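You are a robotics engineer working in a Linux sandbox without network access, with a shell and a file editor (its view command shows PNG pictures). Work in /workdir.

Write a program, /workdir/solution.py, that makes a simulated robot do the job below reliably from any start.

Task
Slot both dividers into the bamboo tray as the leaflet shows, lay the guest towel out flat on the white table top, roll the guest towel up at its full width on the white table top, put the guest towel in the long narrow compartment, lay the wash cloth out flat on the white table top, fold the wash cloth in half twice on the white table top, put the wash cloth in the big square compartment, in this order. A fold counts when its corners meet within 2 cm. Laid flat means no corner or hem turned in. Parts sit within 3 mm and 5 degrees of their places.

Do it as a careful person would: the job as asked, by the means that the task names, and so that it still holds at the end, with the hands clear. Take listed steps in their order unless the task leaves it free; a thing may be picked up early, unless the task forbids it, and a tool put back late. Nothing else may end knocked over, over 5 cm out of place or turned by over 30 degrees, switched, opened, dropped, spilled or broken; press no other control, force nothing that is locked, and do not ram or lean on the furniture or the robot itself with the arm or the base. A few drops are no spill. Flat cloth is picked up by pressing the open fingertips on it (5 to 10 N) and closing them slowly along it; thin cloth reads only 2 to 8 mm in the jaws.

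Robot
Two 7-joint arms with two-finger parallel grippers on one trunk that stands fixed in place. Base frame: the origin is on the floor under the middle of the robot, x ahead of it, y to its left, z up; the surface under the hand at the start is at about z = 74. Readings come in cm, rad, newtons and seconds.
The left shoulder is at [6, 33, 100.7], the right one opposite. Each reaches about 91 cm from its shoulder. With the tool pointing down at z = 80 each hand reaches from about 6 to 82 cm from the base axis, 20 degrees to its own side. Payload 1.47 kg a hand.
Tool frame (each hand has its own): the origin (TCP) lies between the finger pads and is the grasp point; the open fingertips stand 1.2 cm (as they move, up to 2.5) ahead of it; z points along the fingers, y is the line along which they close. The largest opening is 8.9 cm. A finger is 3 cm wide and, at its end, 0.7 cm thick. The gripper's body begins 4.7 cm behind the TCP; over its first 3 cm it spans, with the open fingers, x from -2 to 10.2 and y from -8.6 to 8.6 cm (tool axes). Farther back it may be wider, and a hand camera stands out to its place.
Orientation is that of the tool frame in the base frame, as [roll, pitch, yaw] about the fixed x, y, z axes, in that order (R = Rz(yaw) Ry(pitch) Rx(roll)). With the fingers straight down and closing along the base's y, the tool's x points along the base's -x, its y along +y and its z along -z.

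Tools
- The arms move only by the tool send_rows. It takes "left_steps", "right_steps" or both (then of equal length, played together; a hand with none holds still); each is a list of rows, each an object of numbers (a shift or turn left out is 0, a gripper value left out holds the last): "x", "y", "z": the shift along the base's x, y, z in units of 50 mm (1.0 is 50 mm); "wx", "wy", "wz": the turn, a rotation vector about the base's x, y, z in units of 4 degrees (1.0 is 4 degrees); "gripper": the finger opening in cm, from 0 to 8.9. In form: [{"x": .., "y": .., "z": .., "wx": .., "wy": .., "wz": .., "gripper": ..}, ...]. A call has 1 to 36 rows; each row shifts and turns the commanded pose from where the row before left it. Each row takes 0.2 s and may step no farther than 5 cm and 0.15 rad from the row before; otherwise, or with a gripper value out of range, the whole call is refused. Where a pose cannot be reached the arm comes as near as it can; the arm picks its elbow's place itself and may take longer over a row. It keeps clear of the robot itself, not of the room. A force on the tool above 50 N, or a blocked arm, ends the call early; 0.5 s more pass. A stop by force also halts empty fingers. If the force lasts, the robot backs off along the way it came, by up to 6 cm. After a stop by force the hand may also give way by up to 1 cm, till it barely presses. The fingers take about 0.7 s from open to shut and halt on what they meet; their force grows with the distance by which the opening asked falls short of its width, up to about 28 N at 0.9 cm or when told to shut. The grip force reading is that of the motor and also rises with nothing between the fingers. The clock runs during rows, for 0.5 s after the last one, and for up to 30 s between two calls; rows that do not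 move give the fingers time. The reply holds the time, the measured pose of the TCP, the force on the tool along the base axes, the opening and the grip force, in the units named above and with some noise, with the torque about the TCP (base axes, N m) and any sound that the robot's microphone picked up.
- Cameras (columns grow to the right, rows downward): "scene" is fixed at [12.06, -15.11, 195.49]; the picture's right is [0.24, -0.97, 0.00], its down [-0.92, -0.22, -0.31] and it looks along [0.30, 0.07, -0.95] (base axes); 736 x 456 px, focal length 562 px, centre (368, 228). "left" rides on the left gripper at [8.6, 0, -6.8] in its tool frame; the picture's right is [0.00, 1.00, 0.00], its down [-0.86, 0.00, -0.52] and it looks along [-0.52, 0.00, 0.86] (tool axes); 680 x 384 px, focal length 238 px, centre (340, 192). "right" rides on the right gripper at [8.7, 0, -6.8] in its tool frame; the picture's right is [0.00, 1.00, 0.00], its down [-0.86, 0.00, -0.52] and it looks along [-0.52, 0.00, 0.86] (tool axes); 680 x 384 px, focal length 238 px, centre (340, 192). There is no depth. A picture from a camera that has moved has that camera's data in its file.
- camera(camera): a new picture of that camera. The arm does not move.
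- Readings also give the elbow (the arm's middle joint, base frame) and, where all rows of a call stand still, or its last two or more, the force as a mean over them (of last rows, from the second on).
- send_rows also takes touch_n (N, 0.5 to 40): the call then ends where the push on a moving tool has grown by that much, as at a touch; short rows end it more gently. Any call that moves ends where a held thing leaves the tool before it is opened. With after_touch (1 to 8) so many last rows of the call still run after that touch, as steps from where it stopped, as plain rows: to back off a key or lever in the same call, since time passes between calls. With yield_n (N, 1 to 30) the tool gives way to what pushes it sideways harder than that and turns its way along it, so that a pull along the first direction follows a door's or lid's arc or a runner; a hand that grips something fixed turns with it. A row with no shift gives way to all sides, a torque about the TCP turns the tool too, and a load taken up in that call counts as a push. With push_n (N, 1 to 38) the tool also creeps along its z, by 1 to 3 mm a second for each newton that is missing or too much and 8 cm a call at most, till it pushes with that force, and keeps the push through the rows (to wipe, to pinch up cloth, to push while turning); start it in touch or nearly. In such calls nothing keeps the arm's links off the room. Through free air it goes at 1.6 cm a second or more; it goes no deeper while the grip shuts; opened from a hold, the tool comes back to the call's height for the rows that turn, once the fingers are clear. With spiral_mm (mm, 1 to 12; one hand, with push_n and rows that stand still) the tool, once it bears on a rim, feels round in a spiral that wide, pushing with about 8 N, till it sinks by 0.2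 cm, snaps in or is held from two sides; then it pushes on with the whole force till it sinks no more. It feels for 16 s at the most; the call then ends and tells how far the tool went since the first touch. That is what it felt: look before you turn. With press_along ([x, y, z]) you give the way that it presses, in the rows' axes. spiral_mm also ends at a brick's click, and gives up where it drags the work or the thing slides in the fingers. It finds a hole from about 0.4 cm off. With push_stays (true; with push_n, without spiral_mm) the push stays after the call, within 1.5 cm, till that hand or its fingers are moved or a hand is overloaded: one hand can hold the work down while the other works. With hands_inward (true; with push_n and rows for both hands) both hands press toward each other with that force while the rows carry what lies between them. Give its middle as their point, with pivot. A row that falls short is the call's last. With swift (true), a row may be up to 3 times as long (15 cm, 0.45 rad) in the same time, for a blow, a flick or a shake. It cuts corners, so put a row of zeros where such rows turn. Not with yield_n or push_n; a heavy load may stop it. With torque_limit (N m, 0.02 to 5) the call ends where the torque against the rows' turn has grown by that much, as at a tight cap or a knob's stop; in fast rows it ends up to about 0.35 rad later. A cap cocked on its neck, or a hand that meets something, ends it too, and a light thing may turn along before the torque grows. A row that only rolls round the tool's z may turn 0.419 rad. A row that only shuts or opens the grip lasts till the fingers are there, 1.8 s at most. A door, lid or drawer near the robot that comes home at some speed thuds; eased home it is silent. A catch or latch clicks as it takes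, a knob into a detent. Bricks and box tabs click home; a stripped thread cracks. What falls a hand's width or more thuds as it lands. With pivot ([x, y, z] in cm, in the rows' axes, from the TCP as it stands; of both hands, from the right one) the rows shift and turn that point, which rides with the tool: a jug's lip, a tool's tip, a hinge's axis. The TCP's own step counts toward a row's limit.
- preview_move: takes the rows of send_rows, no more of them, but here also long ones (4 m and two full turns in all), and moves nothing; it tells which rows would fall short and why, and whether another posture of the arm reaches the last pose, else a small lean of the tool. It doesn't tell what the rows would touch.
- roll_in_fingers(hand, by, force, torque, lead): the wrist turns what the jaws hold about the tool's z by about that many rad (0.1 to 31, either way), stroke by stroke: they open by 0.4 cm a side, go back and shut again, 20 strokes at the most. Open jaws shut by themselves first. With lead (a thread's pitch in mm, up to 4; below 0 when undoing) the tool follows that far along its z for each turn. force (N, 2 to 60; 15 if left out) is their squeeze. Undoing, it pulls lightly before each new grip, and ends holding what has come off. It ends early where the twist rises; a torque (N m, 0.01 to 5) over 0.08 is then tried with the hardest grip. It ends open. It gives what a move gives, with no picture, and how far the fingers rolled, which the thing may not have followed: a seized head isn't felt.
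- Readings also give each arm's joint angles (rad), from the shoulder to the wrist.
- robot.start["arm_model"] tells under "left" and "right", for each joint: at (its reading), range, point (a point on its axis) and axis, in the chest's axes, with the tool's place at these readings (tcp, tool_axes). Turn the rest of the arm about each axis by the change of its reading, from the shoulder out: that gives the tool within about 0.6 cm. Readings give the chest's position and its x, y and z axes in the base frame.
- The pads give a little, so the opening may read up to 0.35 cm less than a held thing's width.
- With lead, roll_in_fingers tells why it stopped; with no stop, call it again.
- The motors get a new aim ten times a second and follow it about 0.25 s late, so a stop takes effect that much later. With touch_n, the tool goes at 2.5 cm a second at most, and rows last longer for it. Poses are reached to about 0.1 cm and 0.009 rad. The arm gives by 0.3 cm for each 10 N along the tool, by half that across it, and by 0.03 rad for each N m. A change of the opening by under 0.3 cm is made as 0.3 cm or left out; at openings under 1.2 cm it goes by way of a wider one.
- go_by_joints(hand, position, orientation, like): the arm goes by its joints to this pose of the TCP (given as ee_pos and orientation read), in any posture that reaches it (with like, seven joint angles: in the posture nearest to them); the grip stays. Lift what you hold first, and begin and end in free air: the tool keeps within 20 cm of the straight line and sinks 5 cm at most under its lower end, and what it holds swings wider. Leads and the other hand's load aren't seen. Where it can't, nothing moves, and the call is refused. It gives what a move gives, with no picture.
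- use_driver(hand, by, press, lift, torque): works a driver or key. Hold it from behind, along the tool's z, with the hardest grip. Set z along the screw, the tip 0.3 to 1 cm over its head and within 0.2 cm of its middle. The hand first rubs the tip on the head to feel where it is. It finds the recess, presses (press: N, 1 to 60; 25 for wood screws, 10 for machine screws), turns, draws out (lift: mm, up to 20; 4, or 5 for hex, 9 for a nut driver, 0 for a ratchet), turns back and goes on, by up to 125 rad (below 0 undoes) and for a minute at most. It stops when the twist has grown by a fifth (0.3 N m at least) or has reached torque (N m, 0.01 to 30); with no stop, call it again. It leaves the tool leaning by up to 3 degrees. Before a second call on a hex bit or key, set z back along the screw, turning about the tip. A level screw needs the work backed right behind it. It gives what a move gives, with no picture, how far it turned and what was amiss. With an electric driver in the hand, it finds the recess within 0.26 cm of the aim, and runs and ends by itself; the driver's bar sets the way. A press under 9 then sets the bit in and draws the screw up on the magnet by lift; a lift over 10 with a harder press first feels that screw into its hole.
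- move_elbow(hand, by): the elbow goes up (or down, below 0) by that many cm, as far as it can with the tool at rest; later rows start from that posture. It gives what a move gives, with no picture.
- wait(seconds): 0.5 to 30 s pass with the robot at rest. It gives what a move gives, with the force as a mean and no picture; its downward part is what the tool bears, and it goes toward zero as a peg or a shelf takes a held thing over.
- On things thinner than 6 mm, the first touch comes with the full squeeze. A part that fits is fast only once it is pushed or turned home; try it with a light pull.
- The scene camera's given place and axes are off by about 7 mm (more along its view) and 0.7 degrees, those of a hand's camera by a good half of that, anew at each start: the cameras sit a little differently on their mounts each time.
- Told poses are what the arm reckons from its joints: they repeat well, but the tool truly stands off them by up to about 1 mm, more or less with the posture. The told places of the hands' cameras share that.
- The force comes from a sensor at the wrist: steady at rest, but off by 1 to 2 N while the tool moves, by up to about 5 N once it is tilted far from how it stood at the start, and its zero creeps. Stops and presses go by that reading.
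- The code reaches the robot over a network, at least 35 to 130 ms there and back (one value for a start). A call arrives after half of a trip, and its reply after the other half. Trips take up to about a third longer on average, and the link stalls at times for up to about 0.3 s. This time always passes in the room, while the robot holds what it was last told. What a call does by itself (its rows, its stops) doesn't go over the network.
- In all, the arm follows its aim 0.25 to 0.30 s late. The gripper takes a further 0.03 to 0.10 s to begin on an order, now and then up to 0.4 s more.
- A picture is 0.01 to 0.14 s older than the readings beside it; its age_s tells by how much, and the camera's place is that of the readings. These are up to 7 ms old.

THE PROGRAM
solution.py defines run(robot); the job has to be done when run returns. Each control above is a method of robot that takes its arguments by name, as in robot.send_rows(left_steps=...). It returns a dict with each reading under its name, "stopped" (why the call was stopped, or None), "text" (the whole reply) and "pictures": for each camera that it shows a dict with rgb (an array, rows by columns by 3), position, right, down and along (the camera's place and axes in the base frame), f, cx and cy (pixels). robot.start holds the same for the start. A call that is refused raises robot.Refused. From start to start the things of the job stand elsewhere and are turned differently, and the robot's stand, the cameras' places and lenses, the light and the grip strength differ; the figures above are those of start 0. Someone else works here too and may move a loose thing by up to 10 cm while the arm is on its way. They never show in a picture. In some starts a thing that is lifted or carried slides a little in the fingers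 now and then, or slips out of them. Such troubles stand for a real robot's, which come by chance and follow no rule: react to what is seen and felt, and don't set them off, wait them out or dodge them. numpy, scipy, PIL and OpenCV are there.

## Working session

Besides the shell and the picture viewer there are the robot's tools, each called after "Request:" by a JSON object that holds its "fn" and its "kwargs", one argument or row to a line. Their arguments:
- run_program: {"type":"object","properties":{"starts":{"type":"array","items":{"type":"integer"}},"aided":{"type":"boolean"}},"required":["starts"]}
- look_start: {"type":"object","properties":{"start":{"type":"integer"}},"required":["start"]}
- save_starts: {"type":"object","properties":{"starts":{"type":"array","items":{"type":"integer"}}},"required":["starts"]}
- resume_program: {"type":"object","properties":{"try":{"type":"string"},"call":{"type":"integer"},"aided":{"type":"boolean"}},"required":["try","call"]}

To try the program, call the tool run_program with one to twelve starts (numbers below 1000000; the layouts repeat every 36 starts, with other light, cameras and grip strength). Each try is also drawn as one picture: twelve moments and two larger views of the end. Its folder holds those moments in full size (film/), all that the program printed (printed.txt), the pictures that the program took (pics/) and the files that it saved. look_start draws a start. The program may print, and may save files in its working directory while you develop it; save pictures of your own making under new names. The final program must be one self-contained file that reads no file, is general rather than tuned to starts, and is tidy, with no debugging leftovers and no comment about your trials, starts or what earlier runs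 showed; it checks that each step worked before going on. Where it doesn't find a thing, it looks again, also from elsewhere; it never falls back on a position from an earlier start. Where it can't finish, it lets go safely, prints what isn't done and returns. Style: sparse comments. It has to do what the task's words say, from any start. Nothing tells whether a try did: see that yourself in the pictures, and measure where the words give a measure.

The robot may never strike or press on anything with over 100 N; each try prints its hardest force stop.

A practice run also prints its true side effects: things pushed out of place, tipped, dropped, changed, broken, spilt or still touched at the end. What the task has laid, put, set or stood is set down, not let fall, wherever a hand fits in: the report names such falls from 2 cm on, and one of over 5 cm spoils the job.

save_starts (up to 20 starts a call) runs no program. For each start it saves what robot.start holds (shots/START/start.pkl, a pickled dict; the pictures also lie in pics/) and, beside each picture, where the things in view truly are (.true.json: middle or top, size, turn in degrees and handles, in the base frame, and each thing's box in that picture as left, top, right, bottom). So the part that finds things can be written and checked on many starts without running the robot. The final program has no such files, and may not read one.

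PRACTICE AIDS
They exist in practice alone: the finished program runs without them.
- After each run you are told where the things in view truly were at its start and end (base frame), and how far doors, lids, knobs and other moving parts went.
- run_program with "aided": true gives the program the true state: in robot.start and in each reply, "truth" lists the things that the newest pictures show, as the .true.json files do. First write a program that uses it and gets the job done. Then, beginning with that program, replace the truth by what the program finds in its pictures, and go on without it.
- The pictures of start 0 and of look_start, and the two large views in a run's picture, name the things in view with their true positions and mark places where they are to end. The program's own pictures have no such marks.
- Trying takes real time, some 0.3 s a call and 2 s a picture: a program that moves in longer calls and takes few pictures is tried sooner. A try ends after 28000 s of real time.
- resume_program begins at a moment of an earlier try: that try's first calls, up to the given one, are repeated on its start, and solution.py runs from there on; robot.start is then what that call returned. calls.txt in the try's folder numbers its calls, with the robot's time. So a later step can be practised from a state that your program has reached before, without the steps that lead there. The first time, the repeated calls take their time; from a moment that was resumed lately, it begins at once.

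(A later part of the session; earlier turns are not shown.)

```bash
cd /workdir; cat src/cloth.py
```

```text
from wood import *

# ---------------------------------------------------------------- cloth, as seen

LYING = TABLE + 0.35
AHEAD, LEFTWARD = vec(1, 0), vec(0, 1)


class Corner:
    def __init__(self, index, xy, sides, runs):
        self.index, self.xy, self.sides, self.runs = index, xy, sides, runs
        self.inward = unit(sides[0] + sides[1])
        self.angle = math.acos(np.clip(sides[0] @ sides[1], -1, 1))
        self.quality = math.exp(-((self.angle - 1.45) / 0.6) ** 2) * (0.4 + 0.06 * sum(min(r, 5) for r in runs))


class Track:
    """A line on the table: s runs along it and t to its left."""

    def __init__(self, origin, u, length=0.0, breadth=0.0):
        self.origin, self.u, self.v, self.length, self.breadth = origin, u, perp(u), length, breadth

    def point(self, s, t=0.0):
        return self.origin + self.u * s + self.v * t

    def local(self, xy):
        return (xy - self.origin) @ np.array([self.u, self.v]).T

    def s_at(self, x):
        return (x - self.origin[0]) / self.u[0]


class Shape:
    """The outline of a cloth on the table."""

    STEP = 0.25

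    def __init__(self, grid, mask):
        self.grid, self.mask = grid, mask
        self.area, self.middle = grid.area(mask), grid.xy[mask].mean(0)
        ring = max(cv2.findContours(mask.astype(np.uint8), cv2.RETR_EXTERNAL, cv2.CHAIN_APPROX_NONE)[0], key=len)[:, 0]
        ring = ndimage.gaussian_filter1d(grid.xy[ring[:, 1], ring[:, 0]], 1.5, axis=0, mode="wrap")
        ring = np.vstack([ring, ring[:1]])
        s = np.r_[0, np.cumsum(np.linalg.norm(np.diff(ring, axis=0), axis=1))]
        t = np.arange(0, s[-1], self.STEP)
        self.ring = np.stack([np.interp(t, s, ring[:, k]) for k in (0, 1)], 1)
        if cv2.contourArea(self.ring.astype(np.float32), True) < 0:
            self.ring = self.ring[::-1]
        self.corners = self.find_corners()

    @classmethod
    def of(cls, view, kind, z=LYING, grid=Grid((18, -90), (108, 85), 0.2)):
        mask = view.kinds(grid.points(z)) == kind
        pieces = grid.pieces(ndimage.binary_fill_holes(grid.opened(grid.closed(mask, 1.0), 0.6)), 30)
        return cls(grid, pieces[0]) if pieces else None

    def stretch(self, start, count):
        return self.ring[(start + np.sign(count) * np.arange(abs(count) + 1)) % len(self.ring)]

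    def find_corners(self):
        ahead, behind = (np.roll(self.ring, k, 0) - self.ring for k in (-12, 12))
        bend = (np.arctan2(behind[:, 1], behind[:, 0]) - np.arctan2(ahead[:, 1], ahead[:, 0])) % (2 * math.pi)
        corners = []
        for i in np.flatnonzero((bend < 2.3) & (bend == ndimage.minimum_filter1d(bend, 25, mode="wrap"))):
            sides, runs = [], []
            for way in (1, -1):
                line = self.stretch(i, way * 170)
                side = unit(line[14] - line[3])
                bent = [np.abs((line[3:k] - line[3]) @ perp(unit(line[k] - line[3]))).max() > 0.25 + 0.008 * k
                        for k in range(8, 170, 4)]
                sides.append(side)
                runs.append(1.0 + (bent + [True]).index(True))
            corners.append(Corner(i, self.ring[i], sides, runs))
        return corners

    def bulge(self, a, b):
        """How far the outline from corner a on to corner b strays from a straight line."""
        line = self.stretch(a.index, (b.index - a.index) % len(self.ring))
        return float(np.abs((line - a.xy) @ perp(unit(b.xy - a.xy))).max())

    def core(self):
        depth = ndimage.distance_transform_edt(self.mask)
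        return self.grid.xy[np.unravel_index(depth.argmax(), depth.shape)]

    def track(self, about):
        """The middle line of the rectangle that fits it best, running roughly along `about`."""
        yaw = self.grid.rectangle(self.mask)[3]
        axes = Track(self.middle, heading(angle(about) + wrap(yaw - angle(about), math.pi / 2)))
        low, high = np.percentile(axes.local(self.ring), (6, 94), axis=0)
        return Track(axes.point(low[0], (low[1] + high[1]) / 2), axes.u, *(high - low))

    def ends(self, track, t):
        """Where it begins and ends along the track at this side offset."""
        s, side = track.local(self.ring).T
        s = s[np.abs(side - t) < 1.5]
        middle = (s.min() + s.max()) / 2
        return float(np.median(s[s <= middle])), float(np.median(s[s >= middle]))

    def gaps(self, track):
        """How far the outline stays from each corner of its rectangle."""
        return [np.linalg.norm(self.ring - track.point(s, t * track.breadth), axis=1).min()
                for s in (0, track.length) for t in (-0.5, 0.5)]


# ---------------------------------------------------------------- cloth, as handled

class Pinch:
    """Where the jaws close on a cloth, and the line along which they do."""

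    def __init__(self, xy, across, corner=None, tilt=0.0):
        self.xy, self.across, self.corner, self.lean = xy, across, corner, across * tilt


Hold = collections.namedtuple("Hold", "score lean hem pinches yaws")


class Cloth:
    def __init__(self, bench, kind, size, name):
        self.b, self.kind, self.size, self.name = bench, kind, size, name
        self.place = self.view = self.line = None
        self.yaws = {}

    # -- looking

    def look(self):
        b = self.b
        for _ in range(4):
            if self.place is None:
                self.place = self.search()
            if self.place[0] < b.front + 25 and self.place[1] < b.lane + 25:
                hand, other, yaw = "right", "left", 1.4
            else:
                hand, other, yaw = "left", "right", 0.0
            P = b.aimed(hand, self.place, yaw)
            b.travel({hand: P, other: b.rest_pose(other)}, 92)
            b.unwind(hand, P)
            b.unwind("left", b.pose("left"))
            self.view = b.look(hand, P)
            shape = Shape.of(self.view, self.kind)
            if shape and norm(shape.middle - self.place) < 8:
                self.place = shape.middle
                return shape
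            self.place = shape.middle if shape else None
        raise Failed(f"the {self.name} was lost from sight")

    def search(self):
        for hand, other in (HANDS, HANDS[::-1]):
            self.b.rest(other)
            for view in self.b.overviews(hand):
                shape = Shape.of(view, self.kind)
                if shape:
                    return shape.middle
        raise Failed(f"the {self.name} was not found")

    # -- fingertips

    def tip(self, hand):
        p, R = self.b.tool(hand)
        return p + R[:, 2] * tip_reach(self.b.grip[hand])

    def reaching(self, hand, tip, yaw, lean=(0, 0), grip=0, way=None, most=1.5):
        """The pose with the fingertips at `tip`, leaning along `way` as far as the reach demands."""
        b = self.b
        away = unit((tip - b.arms[hand].shoulder)[:2])
        way = away if way is None else way * np.sign(way @ away)
        poses = []
        for extra in np.arange(0, most, 0.03):
            tilt = np.asarray(lean) + way * extra
            poses.append(pose(tip - down(yaw, tilt)[:, 2] * tip_reach(grip), yaw, tilt, grip))
            if b.slack(hand, poses[-1]) > 1.2:
                break
        return max(poses, key=lambda P: b.slack(hand, P))

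    def pinch_pose(self, hand, pinch, yaw, height=0.0, grip=6.0):
        return self.reaching(hand, at(pinch.xy, TABLE + height), yaw, pinch.lean, grip, perp(pinch.across), 0.9)

    def pinch(self, pinches, yaws, grip=6.0, hover=5.0, shift=(0, 0)):
        """Down till the fingertips touch, and shut them along the cloth while the hand moves by `shift`."""
        b = self.b
        b.travel({h: self.pinch_pose(h, p, yaws[h], hover, grip) for h, p in pinches.items()}, 90)
        for hand, pinch in pinches.items():
            b.move({hand: self.pinch_pose(hand, pinch, yaws[hand], -0.5, grip)}, touch_n=3)
        if max(self.tip(h)[2] for h in pinches) > TABLE + 3.5:
            return False
        closing = [{"gripper": float(g), "x": shift[0] / 30, "y": shift[1] / 30} for g in np.linspace(grip, 0, 7)[1:]]
        b.send({h: [{"gripper": grip}] * 2 + closing + [{}] for h in pinches}, push_n=6)
        self.yaws = dict(yaws)
        return self.holding(*pinches)

    def holding(self, *hands):
        return all(self.b.width(h) > 0.12 for h in hands)

    def release(self, hands, opening=5.0):
        b = self.b
        b.go({h: b.letting_go(h, opening) for h in hands}, 14)

    def stroke(self, track, spots, stations, speed, way=None):
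        """Take the fingertips through stations (s, height, lean, opening), each hand offset by its (s, t)."""
        self.b.go({h: [self.reaching(h, at(track.point(s + ds, t), TABLE + z), self.yaws[h], track.u * lean, grip,
                                     track.v if way is None else way, 0.5) for s, z, lean, grip in stations]
                   for h, (ds, t) in spots.items()}, speed)

    def check_hold(self, *hands):
        if not self.holding(*hands):
            raise Slipped(self.name)

    def let_go(self, track, spots, s, z, lean, opening):
        """Open a little and draw the fingers out from under the layer they held."""
        out = -np.sign(lean)
        self.stroke(track, spots, [(s, z, lean, opening)] * 2 + [(s + 2.2 * out, z + 0.6, lean, opening)], 6)
        self.stroke(track, spots, [(s + 3.5 * out, z + 2, lean / 2, opening), (s + 3 * out, 8, 0, 3)], 12)

    def outward(self, track, spots):
        """Yaws that close the jaws along the track, with the cameras away from each other."""
        return {h: self.b.yaw(h, track.point(*spot), angle(track.v * spot[1]) if len(spots) > 1 else angle(track.v),
                              2 * math.pi / (3 - len(spots))) for h, spot in spots.items()}

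    def pinch_along(self, track, spots, grip=4.0, shift=0.0, tilt=0.0):
        pinches = {h: Pinch(track.point(*spot), track.u, tilt=tilt) for h, spot in spots.items()}
        if not self.pinch(pinches, self.outward(track, spots), grip, shift=(track.u * shift).tolist()):
            raise Slipped(self.name)

    def slide(self, shape, goal, swing=0.0):
        """Draw the heap across the table with the left hand, turning it by `swing`."""
        b = self.b
        spot = shape.core()
        yaw = b.bearing("left", spot) + 0.2
        if self.pinch({"left": Pinch(spot, perp(heading(yaw)))}, {"left": yaw}):
            end = goal + (turn(UP * swing) @ at(spot - shape.middle, 0))[:2]
            b.go({"left": [self.reaching("left", at(spot + (end - spot) * t, TABLE + 1.5), yaw + swing * t)
                           for t in np.linspace(0, 1, 6)]}, 12)
            self.place = goal
        self.release(["left"])

    def retrieve(self, shape):
        """Lift the cloth out of the tray, or from beside it, and bring it to the lane."""
        b = self.b
        b.rest("left")
        view = b.look_down("right", shape.middle, 36)
        if not b.track_tray(view):
            b.refind_tray()
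        shape = Shape.of(view, self.kind, TABLE + 2.5) or shape
        depth = ndimage.distance_transform_edt(shape.mask)[shape.mask] * shape.grid.step
        spots = shape.grid.xy[shape.mask]
        x, y = ((spots - b.tray.p[:2]) @ b.tray.R[:2, :2]).T
        walls = (np.abs(np.abs(x) - TRAY[0] / 2), np.abs(x - CROSS[0]), np.abs(np.abs(y) - TRAY[1] / 2) - 2,
                 np.where(x > CROSS[0], np.abs(y - CROSS[1]) - 2, 9))
        spot = spots[np.argmax(np.minimum(depth + 1, np.min(walls, 0)))]
        yaw = b.yaw("right", spot, b.tray.yaw, math.pi)
        if self.pinch({"right": Pinch(spot, perp(heading(yaw)))}, {"right": yaw}, 5.0, 10):
            high = [at(spot, TABLE + 32), vec(b.front + 20, b.lane + 12, TABLE + 32)]
            b.go({"right": [b.within_reach("right", self.reaching("right", p, yaw)) for p in high]}, 14)
        self.set_down()

    def in_lane(self, kind):
        """Whether the last look showed any of that material in the lane."""
        b = self.b
        grid = Grid((b.front, b.lane), (b.front + 42, min(b.lane + 30, b.left - 24)), 0.5)
        return grid.area(self.view.kinds(grid.points(LYING)) == kind) > 12

    def park(self):
        """Out of the lane, lengthwise along the table's left edge."""
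        b = self.b
        self.place = None
        for _ in range(4):
            shape = self.look()
            if shape.ring[:, 1].min() > min(b.lane + 33, b.left - 23) and shape.ring[:, 0].min() > b.near + 24:
                return
            _, length, breadth, yaw = shape.grid.rectangle(shape.mask)
            try:
                self.slide(shape, vec(min(b.near + 50, 80), min(b.left - breadth / 2 - 1.5, b.lane + 50)), wrap(-yaw, math.pi))
            except (Slipped, Blocked):
                self.set_down()

    # -- laying flat

    def grips(self, shape, avoid):
        """Ways to take the cloth by two corners, the most promising first."""
        b, options = self.b, []
        for first, second in itertools.permutations(shape.corners, 2):
            span = norm(second.xy - first.xy)
            if not 13 < span < self.size[1] + 2.5:
                continue
            along, bulge = unit(second.xy - first.xy), shape.bulge(first, second)
            hem = (bulge < 0.8 and abs(span - self.size[0] + 0.4) < 1.4
                   and all(abs(c.angle - 1.62) < 0.22 for c in (first, second)))
            score = first.quality + second.quality + 0.01 * span + hem
            if bulge < 1.5 and span > 0.8 * self.size[0]:
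                inward = perp(along)
                pinches = [Pinch(c.xy + inward * 1.5 + along * s * 2.0, inward, c) for c, s in ((first, 1), (second, -1))]
                score += 0.4 + 0.6 * (abs(span - self.size[0]) < 3)
            else:
                pinches = [Pinch(c.xy + c.inward * 2.0, c.inward, c) for c in (first, second)]
            score -= sum(0.35 * (norm(c.xy - xy) < 5) for c in (first, second) for xy in avoid)
            score -= sum(self.crowded(p.xy, 4.5) for p in pinches)
            for order in (pinches, pinches[::-1]):
                swing = wrap(math.pi / 2 - angle(order[0].xy - order[1].xy))
                if abs(swing) > 1.65:
                    continue
                cost, yaws = self.stance(order, swing)
                pair = {h: Pinch(p.xy, perp(heading(yaws[h])), p.corner) for h, p in zip(HANDS, order)}
                poses = {h: self.pinch_pose(h, p, yaws[h], 5) for h, p in pair.items()}
                lean = max(norm(P[4:6]) + (b.slack(h, P) < 0.5) for h, P in poses.items())
                if cost < 3:
                    options.append(Hold(score - cost - 0.15 * abs(swing) - lean - 0.5 * (lean > 0.5), lean, hem, pair, yaws))
        return sorted(options, key=lambda o: -o.score)

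    def stance(self, pinches, swing):
        """Yaws that close along the pinches' lines as nearly as the wrists and the other hand allow, and their cost."""
        b, choices = self.b, []
        for hand, pinch, other in zip(HANDS, pinches, pinches[::-1]):
            choices.append([])
            for side, skew in itertools.product((1, -1), (0, 0.35, -0.35, 0.7, -0.7)):
                yaw = b.yaw(hand, pinch.xy, angle(pinch.across) + side * math.pi / 2 + skew)
                if max(abs(yaw - b.bearing(hand, pinch.xy)), abs(yaw + swing - b.bearing(hand, vec(50, 15)))) < 2.6:
                    choices[-1].append((0.6 * skew ** 2 + 0.05 * (1 + heading(yaw) @ unit(other.xy - pinch.xy)), yaw))
        for (cost, left), (more, right) in sorted(itertools.product(*choices), key=lambda c: c[0][0] + c[1][0]):
            if b.clearance([p.xy for p in pinches], (left, right)) > 0.5:
                return cost + more, {"left": left, "right": right}
        return math.inf, {h: 0.0 for h in HANDS}

    def foreign(self, xy):
        """Which of these places show something other than this cloth or the bare table."""
        return np.isin(self.view.kinds(np.insert(xy, 2, LYING, -1)), (*WOOD, GREEN + YELLOW - self.kind))

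    def crowded(self, xy, radius):
        return self.foreign(xy + np.array([heading(a) * radius for a in np.arange(0, 6.2, 0.2)])).mean() > 0.1

    def take(self, pinches, yaws):
        if not self.pinch(pinches, yaws):
            return False
        self.line = math.pi / 2 + wrap(angle(self.tip("left") - self.tip("right")) - math.pi / 2)
        self.b.go({h: self.reaching(h, self.tip(h) + UP * 4, yaws[h]) for h in HANDS}, 10)
        return self.holding(*HANDS)

    def span(self):
        return norm((self.tip("left") - self.tip("right"))[:2])

    def carry(self, stations, span=None, speed=16):
        """Move both held corners, side by side, so that the point between them passes these (x, y, height)."""
        state = vec(*(self.tip("left") + self.tip("right")) / 2, self.span(), self.line)
        paths = {h: [] for h in HANDS}
        for x, y, z in stations:
            goal = vec(x, y, TABLE + z, span or state[3], math.pi / 2)
            count = int(max(norm((goal - state)[:3]) / 6, abs(goal[4] - state[4]) / 0.25)) + 1
            for s in np.linspace(state, goal, count + 1)[1:]:
                for hand, side in zip(HANDS, (0.5, -0.5)):
                    tip = s[:3] + at(heading(s[4]), 0) * side * s[3]
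                    paths[hand].append(self.reaching(hand, tip, self.yaws[hand] + s[4] - self.line))
            state = goal
        self.yaws = {h: yaw + math.pi / 2 - self.line for h, yaw in self.yaws.items()}
        self.line = math.pi / 2
        self.b.go(paths, speed)

    def pull_taut(self, most):
        b = self.b
        out = at(unit((self.tip("left") - self.tip("right"))[:2]), 0) * max(most - self.span(), 0.2) / 2
        b.move({"left": moved(b.pose("left"), *out), "right": moved(b.pose("right"), *-out)}, 5, touch_n=3)
        self.check_hold(*HANDS)
        return self.span() - 0.4

    def lay(self, span, toward):
        """Let the hanging cloth touch down and draw it out along the lane."""
        b = self.b
        y = b.lane + max(span + 4, self.size[0]) / 2
        drop = min(self.size.prod() / (span + 4), self.size[1]) - 4
        start, end = (b.front + drop + 8, b.front + 3) if toward else (b.front - 6, b.front + drop + 2)
        self.carry([(start, y, drop + 1)], span)
        self.carry([(end + (6 if toward else -6), y, 4), (end, y, 1.0 if toward else 1.5)], span, 12)
        self.place = vec(b.front + drop / 2 + 2, y)

    def set_down(self):
        """Lower whatever is still held onto the lane, let go and draw back."""
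        b = self.b
        for hand in sorted(HANDS, key=b.width):
            tip, yaw = self.tip(hand), b.pose(hand)[3]
            try:
                if b.grip[hand] < 5 and self.holding(hand) and tip[2] > TABLE + 6:
                    self.place = vec(b.front + 12, b.lane + 15)
                    end = at(self.place - vec(7, 0), TABLE + 1.5)
                    over = at(self.place + vec(4, 0), tip[2])
                    b.go({hand: [self.reaching(hand, p, yaw, grip=b.grip[hand]) for p in (over, (over + end) / 2, end)]}, 12)
            except (Slipped, Blocked):
                pass
            b.withdraw(hand, max(b.width(hand) + 1, 5))

    def is_flat(self, shape):
        track = shape.track(AHEAD)
        scale = vec(track.breadth, track.length) / self.size
        return (shape.area > 0.96 * self.size.prod() and max(shape.gaps(track)) < 1.4
                and scale.min() > 0.968 * max(scale.max(), 1))

    def well_placed(self, shape):
        b, track = self.b, shape.track(AHEAD)
        return (abs(track.u[1]) < 0.22 and shape.ring[:, 0].min() > b.near + 1.0 and track.origin[0] < b.front + 10
                and abs(shape.middle[1] - b.lane - 15) < 6
                and self.foreign(shape.ring + (shape.ring - shape.middle) * 0.06).mean() < 0.01)

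    def spread(self, hold, toward):
        """Lift the cloth by two corners, pull it taut and lay it down. Returns where the corners were let go."""
        b = self.b
        home = vec(b.front + 13, b.lane + 16)
        if not self.take(hold.pinches, hold.yaws):
            raise Slipped(self.name)
        if self.size[0] == self.size[1] and not hold.hem:
            self.carry([(*home, 3)])
            self.place = home
            if self.pull_taut(self.size[1] + 2) > self.size[1]:
                self.carry([(*home, 1)])
                return self.drop()
        self.carry([(*home + vec(0, 3), self.size[1])])
        self.lay(self.pull_taut(norm(self.size) + 2), toward)
        return self.drop()

    def drop(self):
        places = [self.tip(h)[:2] for h in HANDS]
        self.release(HANDS)
        return places

    def flatten(self, other=None):
        """Lay it down by one end and then by the other until it lies flat in the lane."""
        b = self.b
        toward, avoid = False, []
        for _ in range(16):
            shape = self.look()
            b.widen_lane(self.view, 2.5)
            flat = self.is_flat(shape)
            if flat and self.well_placed(shape):
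                return shape
            if other and self.in_lane(other.kind):
                other.park()
                shape = self.look()
            holds, avoid = self.grips(shape, [] if flat else avoid), []
            try:
                if shape.middle[1] < b.lane - 4:
                    self.retrieve(shape)
                elif not holds or holds[0].lean > 0.5:
                    self.slide(shape, vec(b.front + 13, b.lane + 16))
                else:
                    toward = holds[0].hem and (flat or not toward)
                    avoid = self.spread(holds[0], toward)
            except (Slipped, Blocked):
                self.set_down()
        raise Failed(f"the {self.name} does not lie flat")

    # -- putting away

    def over_tray(self, hover):
        """With the cloth in the right hand, go to `hover()` and see where the tray is now."""
        b = self.b
        for _ in range(3):
            b.go({"right": b.within_reach("right", hover())}, 16)
            b.send({"right": [{}]})
            self.check_hold("right")
            if b.track_tray(b.see("right")):
                return
            b.refind_tray()
        raise Failed("the tray was lost from sight")

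    def in_tray(self, middle, size, height):
        """The cloth's extent along the tray's axes if it lies within that compartment."""
        b = self.b
        self.place = b.tray.point(middle)[:2]
        self.view = b.look_down("right", self.place, 36)
        b.track_tray(self.view)
        shape = Shape.of(self.view, self.kind, FLOOR + height)
        if shape:
            local = (shape.ring - b.tray.point(middle)[:2]) @ b.tray.R[:2, :2]
            if np.all(np.abs(local) < size / 2 + 0.7):
                return np.ptp(np.percentile(local, (4, 96), axis=0), axis=0)
        return None

    def run(self, other=None):
        for _ in range(5):
            shape = self.flatten(other)
            try:
                shape = self.shape_up(shape)
                if shape and self.stow(shape):
                    return
            except (Slipped, Blocked):
                self.set_down()
        raise Failed(f"the {self.name} is not in its compartment as it should be")
```

```bash
cd /workdir; cat src/towel.py src/wash.py src/main.py; cat dev/clothlog.py dev/drv_full.py dev/x_roll.py dev/build.py
```

```text
from cloth import *

# ---------------------------------------------------------------- the guest towel

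NOSE = 43.0  # the x at which the roll is kept while it grows
SPREAD = {"left": 8.0, "right": -8.0}
ABREAST = {h: (0, t) for h, t in SPREAD.items()}
NARROW = vec(-10.05, 0, 0), vec(9.5, 33.0)


class Towel(Cloth):
    def __init__(self, bench):
        super().__init__(bench, GREEN, vec(27.6, 39.6), "guest towel")

    def turn_hem(self, shape):
        """The first turn: the near hem over onto the towel."""
        track = shape.track(AHEAD)
        self.pinch_along(track, {h: (shape.ends(track, t)[0] + 1.0, t) for h, t in SPREAD.items()})
        s = min(track.s_at(max(self.b.near + 2.5, NOSE - 6)), 0)
        end = (s + 10.3, 1.7, -0.6)
        self.stroke(track, ABREAST, [(1, 0.8, 0, 0), (s + 1, 0.8, 0, 0)], 10)
        self.stroke(track, ABREAST, [(s + 3.1, 2.5, 0, 0), (s + 5.8, 3.6, -0.3, 0), (s + 8.5, 3.2, -0.6, 0), (*end, 0)], 8)
        self.let_go(track, ABREAST, *end, 1.5)
        self.place = track.point(s + 22)

    def flip(self, shape, track):
        """Take the fold and bring it over the hem, which makes the core of the roll."""
        lean, thick, opening, radius = 0.44, 0.8, 4.0, 4.8
        raised = Shape.of(self.view, self.kind, TABLE + 0.95)
        spots = {h: (raised.ends(track, t)[0], t) for h, t in SPREAD.items()}

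        def jaws(s, z, gap, grip):
            return s + gap / 2 * math.cos(lean), z + gap / 2 * math.sin(lean), lean, grip

        self.hover(track, spots, 0.2, opening)
        stations = [jaws(s, z, opening, opening) for s, z in ((-1.5, 5), (-1, 0.4), (-0.1, 0.4))]
        for grip in np.linspace(opening, 0, 9)[1:]:
            gap = max(grip, thick)
            stations.append(jaws((opening - gap) * 0.3 - 0.1, 0.4, gap, grip))
        self.stroke(track, spots, stations + stations[-1:] * 2, 15)
        self.check_hold(*HANDS)
        pivot = min(track.s_at(max(self.b.near + 2, NOSE - 5)), 3)
        end = (pivot + radius + 0.5, 1.6, -0.6)
        self.stroke(track, ABREAST, [(pivot - 0.9, 1.5, 0.17, 0), (pivot - 0.9, 0.6 + 0.7 * radius, 0.1, 0), (pivot, 0.8 + radius, -0.26, 0),
                                     (pivot + 0.7 * radius, 1 + 0.7 * radius, -0.5, 0), (*end, 0)], 8)
        self.let_go(track, ABREAST, *end, thick + 0.6)
        self.place = track.point(pivot + track.length / 2 - 3)

    def hover(self, track, spots, lean, opening):
        self.yaws = self.outward(track, spots)
        self.b.travel({h: self.reaching(h, at(track.point(*spot), TABLE + 9), self.yaws[h], track.u * lean, opening)
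                       for h, spot in spots.items()}, 88)

    def wrap_tail(self, shape, track, width, height):
        """Bring the tail from the far side over the roll."""
        hems = {h: shape.ends(track, t)[1] for h, t in SPREAD.items()}
        self.pinch_along(track, {h: (hems[h] - 1.0, t) for h, t in SPREAD.items()})
        hem, r = np.mean(list(hems.values())), height / 2 + 0.3
        far, near = width - r, r
        free, arc = hem - 2.2 - far, []
        for a in np.linspace(0.35, 3 * math.pi / 2, 18):
            centre, left = (far, free - r * a) if a <= math.pi else (near, free - r * a - (far - near))
            s, z = vec(centre, r) + heading(a - math.pi / 2) * r + heading(a) * max(left, 0) * vec(1, 0.8)
            arc.append(vec(s, max(z + 0.6, 2.0), 0.4 * min(a / math.pi, 1) ** 2, 0))
            if a > math.pi and (left < 0 or z < 1.6):
                break
        arc[-1][0] -= 0.8
        shift = np.clip(track.s_at(NOSE - 2) - arc[-1][0], 0, 7)
        stations = [(hem - 1 + shift, 0.8, 0, 0)] + [p + vec(shift, 0, 0, 0) for p in arc]
        self.stroke(track, ABREAST, stations, 9)
        self.let_go(track, ABREAST, *stations[-1][:3], 1.8)
        self.place = track.point(stations[-1][0] / 2 + (shift + width) / 2)

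    def tuck_tail(self, track, width, grip):
        """Lift the roll and set it down on the tail, which then trails on the far side again."""
        raised = Shape.of(self.view, self.kind, TABLE + 1.8)
        spots = {h: (raised.ends(track, t)[1] - width / 2, t) for h, t in SPREAD.items()}
        middle = np.mean([s for s, _ in spots.values()])
        tail, opening, end = middle - width / 2 + 2, min(width + 2, OPEN), track.s_at(NOSE + 1)
        self.hover(track, spots, 0, opening)
        self.stroke(track, spots, [(0, 0.8, 0, g) for g in (*np.linspace(opening, grip, 6), grip, grip)], 12)
        self.stroke(track, ABREAST, [(middle, 3, 0, grip), (end + tail + 5, tail + 2, 0.3, grip), (end + 6, 2.2, 0.3, grip),
                                     (end + 1, 1.7, 0, grip), (end, 1.3, -0.4, grip)], 10)
        self.stroke(track, ABREAST, [(end, 1.3, -0.4, grip + 1.5), (end, 1.5, -0.3, width), (end, 1.5, -0.3, width),
                                     (end + 1, 8, 0, width)], 8)
        self.place = track.point(end + tail / 2 - 2)

    def progress(self, least, most):
        """Its outline and its track, if it is still square and as long as expected."""
        shape = self.look()
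        track = shape.track(AHEAD)
        if (abs(track.breadth - self.size[0] - 0.7) > 2.2 or not least < track.length < most or abs(track.u[1]) > 0.4
                or shape.area < 0.78 * track.length * track.breadth):
            raise Slipped(self.name)
        return shape, track

    def shape_up(self, shape):
        """Roll it up: make a core, then wind the rest round it half a turn at a time."""
        self.turn_hem(shape)
        shape, track = self.progress(28, 35)
        self.flip(shape, track)
        shape, track = self.progress(22, track.length - 2.5)
        for width, height, grip in ((5.5, 2.4, 1.8), (5.8, 3.6, 2.2), (6.5, 4.2, 2.4)):
            self.wrap_tail(shape, track, width, height)
            shape, track = self.progress(5, track.length - 1.5)
            if track.length > 8.3:
                self.tuck_tail(track, width + 0.5, grip)
                shape, track = self.progress(5, track.length + 1)
            if track.length < 9.3:
                return Shape.of(self.view, self.kind, TABLE + 2.3)
        return None

    def stow(self, shape):
        b, track = self.b, shape.track(AHEAD)
        middle = track.point(track.length / 2)
        yaw = b.yaw("right", middle, angle(track.v), math.pi)

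        def around(z, grip):
            return self.reaching("right", at(middle, TABLE + z), yaw, grip=grip, way=track.v)

        def over(z):
            goal = b.tray.point(NARROW[0])
            return pose(at(goal, z), b.yaw("right", goal, b.tray.yaw + math.pi / 2, math.pi), grip=2.8)

        b.travel({"right": around(7, OPEN)}, 90)
        if b.move({"right": around(0.5, OPEN)}, touch_n=5):
            raise Blocked("the roll is not where it was seen")
        b.go({"right": [around(0.4, grip) for grip in (7.5, 6, 4.5, 2.8, 2.8)]}, 10)
        b.go({"right": b.within_reach("right", moved(b.pose("right"), dz=18))}, 10)
        self.over_tray(lambda: over(95))
        b.go({"right": [over(95), over(FLOOR + 10)]}, 10)
        b.move({"right": over(FLOOR + 3.0)}, touch_n=6)
        P = b.pose("right")
        b.go({"right": [moved(P, grip=4.5), moved(P, grip=6), moved(P, grip=6), moved(P, dz=10, grip=6)]}, 8)
        extent = self.in_tray(*NARROW, 3.0)
        return extent is not None and extent[1] > 24
from towel import *

# ---------------------------------------------------------------- the wash cloth

SQUARE = vec(5.05, -6.5, 0), vec(19.5, 20.0)


class WashCloth(Cloth):
    def __init__(self, bench):
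        super().__init__(bench, YELLOW, vec(27.6, 27.6), "wash cloth")

    def scoop(self, shape, track, sides, bite, tilt):
        """One finger holds the cloth `bite` from its edge while the other sweeps the edge up against it."""
        grip = bite + 1.5
        spots = {h: (shape.ends(track, t)[0] + bite - grip / 2, t) for h, t in sides.items()}
        self.pinch_along(track, spots, grip, grip / 2, tilt)
        return np.mean([s for s, _ in spots.values()]) + grip / 2

    def fold(self, shape, track, sides, layers):
        """Carry the edge at the track's start over to the opposite edge."""
        bite, z = 3.5, 1.0 + 0.5 * layers
        begin = self.scoop(shape, track, sides, bite, 0.06 + 0.04 * layers)
        spots = {h: (shape.ends(track, t)[1] - bite + 0.1 + 0.4 * layers, t) for h, t in sides.items()}
        way = np.mean([s for s, _ in spots.values()]) - begin
        arc = [(way * (f - 1), height, -lean, 0) for f, height, lean in
               ((0.04, 2.5, 0), (0.2, 6, 0.06), (0.45, 8.5, 0.24), (0.7, 7.5, 0.48), (0.9, 4.5, 0.6), (1, z, 0.6))]
        for stations in (arc[:1], arc[1:3], arc[3:]):
            self.stroke(track, spots, stations, 8)
            self.check_hold(*sides)
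        self.let_go(track, spots, 0, z, -0.6, z)
        self.place = track.point(0.75 * track.length)

    def folded(self, about, length, breadth, height):
        """Its outline, if no layer stands out so far that the corners would not meet."""
        self.look()
        shape = Shape.of(self.view, self.kind, TABLE + height)
        track = shape.track(about)
        if abs(track.length - length) < 1.0 and abs(track.breadth - breadth) < 1.2 and max(shape.gaps(track)) < 1.8:
            return shape
        return None

    def shape_up(self, shape):
        """Fold it twice. Returns its outline, or None if it has gone wrong."""
        self.fold(shape, shape.track(-AHEAD), {"left": -10.5, "right": 10.5}, 1)
        shape = self.folded(AHEAD, 13.7, 27.6, 0.7)
        if shape:
            self.fold(shape, shape.track(-LEFTWARD), {"left": -1.5}, 2)
            shape = self.folded(LEFTWARD, 14.0, 13.9, 1.3)
        return shape

    def stow(self, shape):
        """Take it by its loose edges, and let the fold touch down first and trail."""
        b, track, side = self.b, shape.track(LEFTWARD), 2.0

        def over(s, z, grip=0.0):
            u = heading(angle(track.u) + wrap(b.tray.yaw - angle(track.u), math.pi / 2))
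            tip = at(Track(b.tray.point(SQUARE[0])[:2], u).point(s, side), FLOOR + z)
            return self.reaching("right", tip, self.yaws["right"] + wrap(angle(u) - angle(track.u)), grip=grip, way=perp(u))

        b.rest("left")
        s = self.scoop(shape, track, {"right": side}, 4.5, 0.2)
        self.stroke(track, {"right": (s, side)}, [(0, 3, 0, 0), (4, 9, 0, 0), (4, 18, 0, 0)], 8)
        self.check_hold("right")
        self.over_tray(lambda: over(8, 18))
        b.go({"right": [over(8, 18), over(8, 13), over(6, 10.5), over(1, 6.5), over(-2, 3.5), over(-3.5, 1.6)]}, 8)
        b.go({"right": [over(-3.5, 1.6, 2.5), over(-3.5, 1.6, 2.5), over(-4, 4, 3.5), over(-4, 9, 3.5)]}, 6)
        extent = self.in_tray(*SQUARE, 2.0)
        return extent is not None and np.abs(extent - 14).max() < 1.8
from wash import *

# ---------------------------------------------------------------- the job


def run(robot):
    bench = Bench(robot)
    towel, wash = Towel(bench), WashCloth(bench)
    steps = [("looking over the table", bench.survey),
             ("slotting the long divider", Slotter(bench, LONG, "long divider").run),
             ("slotting the short divider", Slotter(bench, SHORT, "short divider").run),
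             ("clearing a place for the towel", lambda: (bench.find_lane(), wash.park())),
             ("laying out, rolling and stowing the guest towel", lambda: towel.run(wash)),
             ("laying out, folding and stowing the wash cloth", wash.run)]
    try:
        while steps:
            steps[0][1]()
            steps.pop(0)
    except (Failed, Slipped, Blocked, robot.Refused) as reason:
        print(f"Stopped: {reason}. Not done: " + "; ".join(name for name, _ in steps))
    bench.finish()
from hooks import *
from wash import *
import cloth, os
from PIL import Image
START=int(os.getcwd().split('start')[-1]) if 'start' in os.getcwd() else 0
def T(c): return truth().get(c.name)
N=[0]
def label(c,xy):
    t=c.true
    if not t: return '?'
    d=[norm(vec(*k[:2])-xy) for k in t['own_corners']]; i=int(np.argmin(d))
    return f'{i}@{d[i]:.1f}' if d[i]<4 else '-'
def draw(c,shape,extra=None):
    m=shape.middle; g=Grid(m-27,m+27,0.18)
    im=sample(c.view.pic['rgb'],project(c.view.pic,g.points(LYING))); im=np.clip(im*(200/np.percentile(im,85)),0,255).astype(np.uint8)[::-1,::-1].copy()
    def uv(p): q=g.cell(p[:2]); return (int(im.shape[1]-q[0]),int(im.shape[0]-q[1]))
    for k in shape.corners: cv2.circle(im,uv(k.xy),int(2+5*k.quality),(0,0,255),1)
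    if c.true:
        for i,k in enumerate(c.true['own_corners']): cv2.putText(im,str(i),uv(vec(*k)),0,.5,(255,0,0),1); cv2.circle(im,uv(vec(*k)),2,(255,0,0),-1)
    for h,p in (extra or {}).items(): cv2.line(im,uv(p.xy-p.across*3),uv(p.xy+p.across*3),(255,0,255) if h=='left' else (0,255,255),2)
    cv2.putText(im,f'{N[0]} c{c.at_call} a{shape.area/c.size[0]/c.size[1]:.2f} o{c.true and c.true.get("lies_open")}',(3,14),0,.5,(0,0,0),2)
    Image.fromarray(im).save(f'v{N[0]:02d}{c.name[0]}.png')
_look=Cloth.look
def look(c,*a,**k):
    s=_look(c,*a,**k); c.true=T(c); c.shape=s; N[0]+=1; c.at_call=CALLS[0]; draw(c,s)
    pickle.dump(dict(pic=c.view.pic,true=c.true,white=c.b.white,kind=c.kind,front=c.b.front,lane=c.b.lane,mount=c.b.mount,near=c.b.near,left=c.b.left,tray=c.b.tray),open(f'v{N[0]:02d}.pkl','wb'))
    t=s.track(AHEAD)
    log('look',N[0],c.name[0],f'a{s.area/c.size.prod():.2f}',c.true and c.true.get('lies_open'),f'o{t.origin.round(1)} {math.degrees(angle(t.u)):.0f}d {t.length:.1f}x{t.breadth:.1f} gap{max(s.gaps(t)):.1f}',c.true and c.true.get('top_z')); return s
Cloth.look=look
_pinch=Cloth.pinch
def pinch(c,p,y,*a,**k):
    draw(c,c.shape,p); r=_pinch(c,p,y,*a,**k); log('pinch',[(label(c,p[h].corner.xy) if p[h].corner else h[0],c.b.width(h),round(norm(c.b.pose(h)[4:6]),2)) for h in p]); return r
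Cloth.pinch=pinch
W=lambda c,*a:(fmt(a),[c.b.width(h) for h in HANDS])
trace(Cloth,'pull_taut',W); trace(Cloth,'lay',W); trace(Bench,'find_lane',lambda b:fmt((b.near,b.left,b.front,b.lane)))
_holding=Cloth.holding
def holding(c,*h): r=_holding(c,*h); c.widths=[c.b.width(k) for k in h]; return r
Cloth.holding=holding
M=[0]
def profile(c,track,tag='',s=3.0):
    """side view of the roll's left end"""
    b=c.b; end=track.point(s,track.breadth/2); yaw=angle(track.v)
    b.rest('right')
    b.travel({'left':pose(at(end+track.v*5,85),yaw,-track.v*.3)},92); b.go({'left':pose(at(end+track.v*4.7,80.5),yaw,-track.v*.45)})
    pic=b.picture('left'); M[0]+=1; k=16
    S,Z=np.meshgrid(np.arange(-9,15,1/k),np.arange(82,73,-1/k)); P=np.dstack([end[0]+S*track.u[0],end[1]+S*track.u[1],Z])
    im=sample(pic['rgb'],project(pic,P)); im=np.clip(im*(215/np.percentile(im,90)),0,255).astype(np.uint8)
    for x in range(0,24): cv2.line(im,(x*k,9*k-(10 if x%5==1 else 4)),(x*k,9*k),(255,0,0),1)
    cv2.putText(im,f'{M[0]} {tag}',(5,16),0,.5,(0,0,255),2); Image.fromarray(im).save(f'p{M[0]:02d}.png')
    b.go({'left':pose(at(end+track.v*5,88),yaw,-track.v*.3)})
def prepared(robot,lane=None):
    resume(robot); b=Bench(robot); RIG[0]=b
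    from dv import truth0
    t=truth0(START); tb=t['white table top']['top']; b.near,b.left=tb[0]-35.2,tb[1]+70.3
    b.tray=Box.standing(TRAY,t['bamboo tray']['centre'],math.radians(t['bamboo tray']['yaw']))
    for h in HANDS:
        if b.now[h+'_grasp_force']>8: b.grip[h]=0.0
    if lane is not None: b.front,b.lane=max(b.near+3.5,37),lane
    return b
def calibrated(b,run):
    import glob
    for f in sorted(glob.glob(f'/workdir/runs/{run}/v*.pkl')):
        d=pickle.load(open(f,'rb'))
        if np.abs(d['pic']['right']-pickle.load(open(f,'rb'))['pic']['right']).max()==0 and 'mount' in d: b.mount,b.white,b.front,b.lane,b.near,b.left,b.tray=d['mount'],d['white'],d['front'],d['lane'],d['near'],d['left'],d['tray']; return

def meet(c):
    if not T(c): return log("corners unseen")
    k=np.array(T(c)['own_corners']); d=[round(norm((k[i]-k[j])[:2]),1) for i in range(4) for j in range(i)]
    log('corners',k.tolist(),sorted(d),T(c)['top_z'])
def snap(b,hand='right'):
    M[0]+=1; Image.fromarray(b.picture(hand)['rgb']).save(f'p{M[0]:02d}.png')
trace(WashCloth,'fold',lambda c,*a:c.widths)
CLOSE=[True]
def close(c,s):
    if not CLOSE[0]: return
    b=c.b; v=b.look_down('left',s.middle+vec(-4,0),26,0.0); M[0]+=1
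    pickle.dump(dict(pic=v.pic,true=T(c),white=b.white['left']),open(f'c{M[0]:02d}.pkl','wb')); Image.fromarray(v.pic['rgb']).save(f'c{M[0]:02d}.png')
_fo=WashCloth.folded
def folded(c,about,l,bb,h):
    r=_fo(c,about,l,bb,h); s=Shape.of(c.view,c.kind,TABLE+h); t=s.track(about)
    log('folded',r is not None,f'{t.length:.1f}x{t.breadth:.1f} gap{max(s.gaps(t)):.1f}',[round(float(np.ptp(s.ends(t,k*t.breadth))),1) for k in (-.33,0,.33)]); c.true and meet(c); close(c,s); return r
WashCloth.folded=folded
_in=Cloth.in_tray
def in_tray(c,*a):
    r=_in(c,*a); log('in_tray',c.name,r,T(c) and T(c)['top_z']); Image.fromarray(c.view.pic['rgb']).save(f't{CALLS[0]:03d}.png'); pickle.dump(dict(pic=c.view.pic,true=T(c),white=c.b.white['right'],tray=c.b.tray),open(f't{CALLS[0]:03d}.pkl','wb'))
    if c.kind==YELLOW and T(c): meet(c)
    return r
Cloth.in_tray=in_tray
for n in ('flatten','set_down','retrieve','park'): trace(Cloth,n)
for k in (Towel,WashCloth): trace(k,'stow'); trace(k,'shape_up')
trace(Towel,'wrap_tail',lambda c,*a:c.widths); trace(Towel,'flip',lambda c,*a:c.widths)
trace(Bench,'refind_tray')
_ch=Cloth.check_hold
def check_hold(c,*h):
    if not c.holding(*h): log('LOST',c.name,h,c.widths)
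    _ch(c,*h)
Cloth.check_hold=check_hold
trace(Towel,'tuck_tail')
PROFILE=[True]
_pr=Towel.progress
def progress(c,lo,hi):
    try: s,t=_pr(c,lo,hi)
    except Slipped: log('BADROLL',lo,round(hi,1)); t=c.shape.track(AHEAD); PROFILE[0] and profile(c,t,'BAD',t.length/2); raise
    if PROFILE[0] and t.length<18.5: profile(c,t,f'{t.length:.1f} c{CALLS[0]}',3)
    return s,t
Towel.progress=progress
CAP=[1500]
_l2=Cloth.look
def look2(c):
    if c.b.now['t']>CAP[0]: raise Failed('time cap')
    return _l2(c)
Cloth.look=look2
import sys; sys.path[:0]=['/workdir/dev']
from clothlog import *
import main
for n in ('locate','pick_standing','pick_lying','slot','seated','drag','run'): trace(Slotter,n)
for n in ('survey','finish'): trace(Bench,n)
def run(robot):
    main.run(robot); log('END')
from clothlog import *
from towel import *
PROFILE[0]=False
def noses(c,track,z):
    raised=Shape.of(c.view,c.kind,TABLE+z)
    return {h:(raised.ends(track,t)[0],t) for h,t in SPREAD.items()}
def opR(c,track,k,L0=0.0,L1=-.6,g=1.4,op=7.5,stroke=0,keep=.5,zs=3.0):
    spots=noses(c,track,min(1.3+.3*k,2.1))
    def jaws(s,z,gap,grip,l): return s+gap/2*math.cos(l),z+gap/2*abs(math.sin(l)),l,grip
    c.hover(track,spots,L0/2,op)
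    z0=.75 if L0==0 else .5
    st=[jaws(-.9,5,op,op,L0),jaws(-.9,z0,op,op,L0)]
    for grip in np.linspace(op,g,7)[1:]: st.append(jaws(-.9+(op-grip)*keep*.5,z0,grip,grip,L0))
    c.stroke(track,spots,st+st[-1:]*2,15); w=[c.b.width(h) for h in HANDS],[c.b.now[h+'_grasp_force'] for h in HANDS]
    s0=np.mean([s for s,_ in spots.values()])+st[-1][0]
    e=min(track.s_at(NOSE),s0+2.5)
    z1=.8+g/2*abs(math.sin(L1))
    c.stroke(track,ABREAST,[(s0-.5,2.2,L0,g),(e-2.5,2.4,L1/2,g),(e-.5,2.0,L1,g),(e,z1+.1,L1,g)],9)
    if stroke:
        o=(zs-.8)/abs(math.sin(L1)); up=e-g/2*math.cos(L1)
        def palm(s,gap,dz=0): return s+gap/2*math.cos(L1),.8+dz+gap/2*abs(math.sin(L1)),L1,gap
        c.stroke(track,ABREAST,[palm(up+1,o),palm(up+1,o),palm(up+stroke,o),palm(up+stroke+1.5,o,2),(up+stroke+2,9,0,o)],7)
    else:
        c.stroke(track,ABREAST,[(e+.3,z1+.5,L1,g+2)]*2+[(e+3,z1+3.5,L1,g+2.5),(e+3,9,0,g+2.5)],8)
    c.place=track.point(e+track.length/2-4); log('R',w)
def opP(c,track,k,depth=1.0,h=3.8,way=8,yawx=True):
    b=c.b; spots=noses(c,track,1.9)
    c.yaws={h_:b.yaw(h_,track.point(*sp),angle(track.u)) for h_,sp in spots.items()}
    b.travel({h_:c.reaching(h_,at(track.point(*sp),TABLE+9),c.yaws[h_],grip=4) for h_,sp in spots.items()},88)
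    if yawx:
        st=[(0,h+1,.3,4),(.3,h-depth-.5,.3,4),(3,h-depth,.2,4),(way-2,h-depth,-.1,4),(way,h-depth-.4,-.3,4),(way+.5,h+2,-.2,4),(way,9,0,4)]
    else:
        st=[(-3.5,h+1,0,4),(-3,h-depth-.6,0,4),(1,h-depth-.2,0,4),(way-3,h-depth+.3,0,4),(way,h-depth+.3,0,4),(way,h+2,0,4),(way,9,0,4)]
    c.stroke(track,spots,st,5)
    c.place=track.point(track.length/2+2)
def experiment(robot,plan):
    b=Bench(robot); c=Towel(b); w=WashCloth(b)
    b.survey(); b.find_lane(); w.park()
    sh=c.flatten(w); c.turn_hem(sh); sh=c.look(); c.flip(sh,sh.track(AHEAD))
    for k,op in enumerate(plan+[None]):
        sh=c.look(); t=sh.track(AHEAD); profile(c,t,f'{t.length:.1f} c{CALLS[0]}')
        if op is None or t.length<8 or t.breadth<25: break
        try: op(c,t,k)
        except (Slipped,Blocked) as e: log('EXC',str(e)[:60]); c.set_down()
import re,sys
out=[]
for n in ('core','sight','bench','wood','cloth','towel','wash','main'):
    s=open(f'/workdir/src/{n}.py').read()
    s=re.sub(r'^from \w+ import \*\n+','',s,flags=re.M)
    out.append(s.strip('\n'))
head='"""Slots the dividers into the bamboo tray, rolls the guest towel, folds the wash cloth and stows both."""\n'
open(sys.argv[1] if len(sys.argv)>1 else '/workdir/solution.py','w').write(head+'\n\n\n'.join(out)+'\n')
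```

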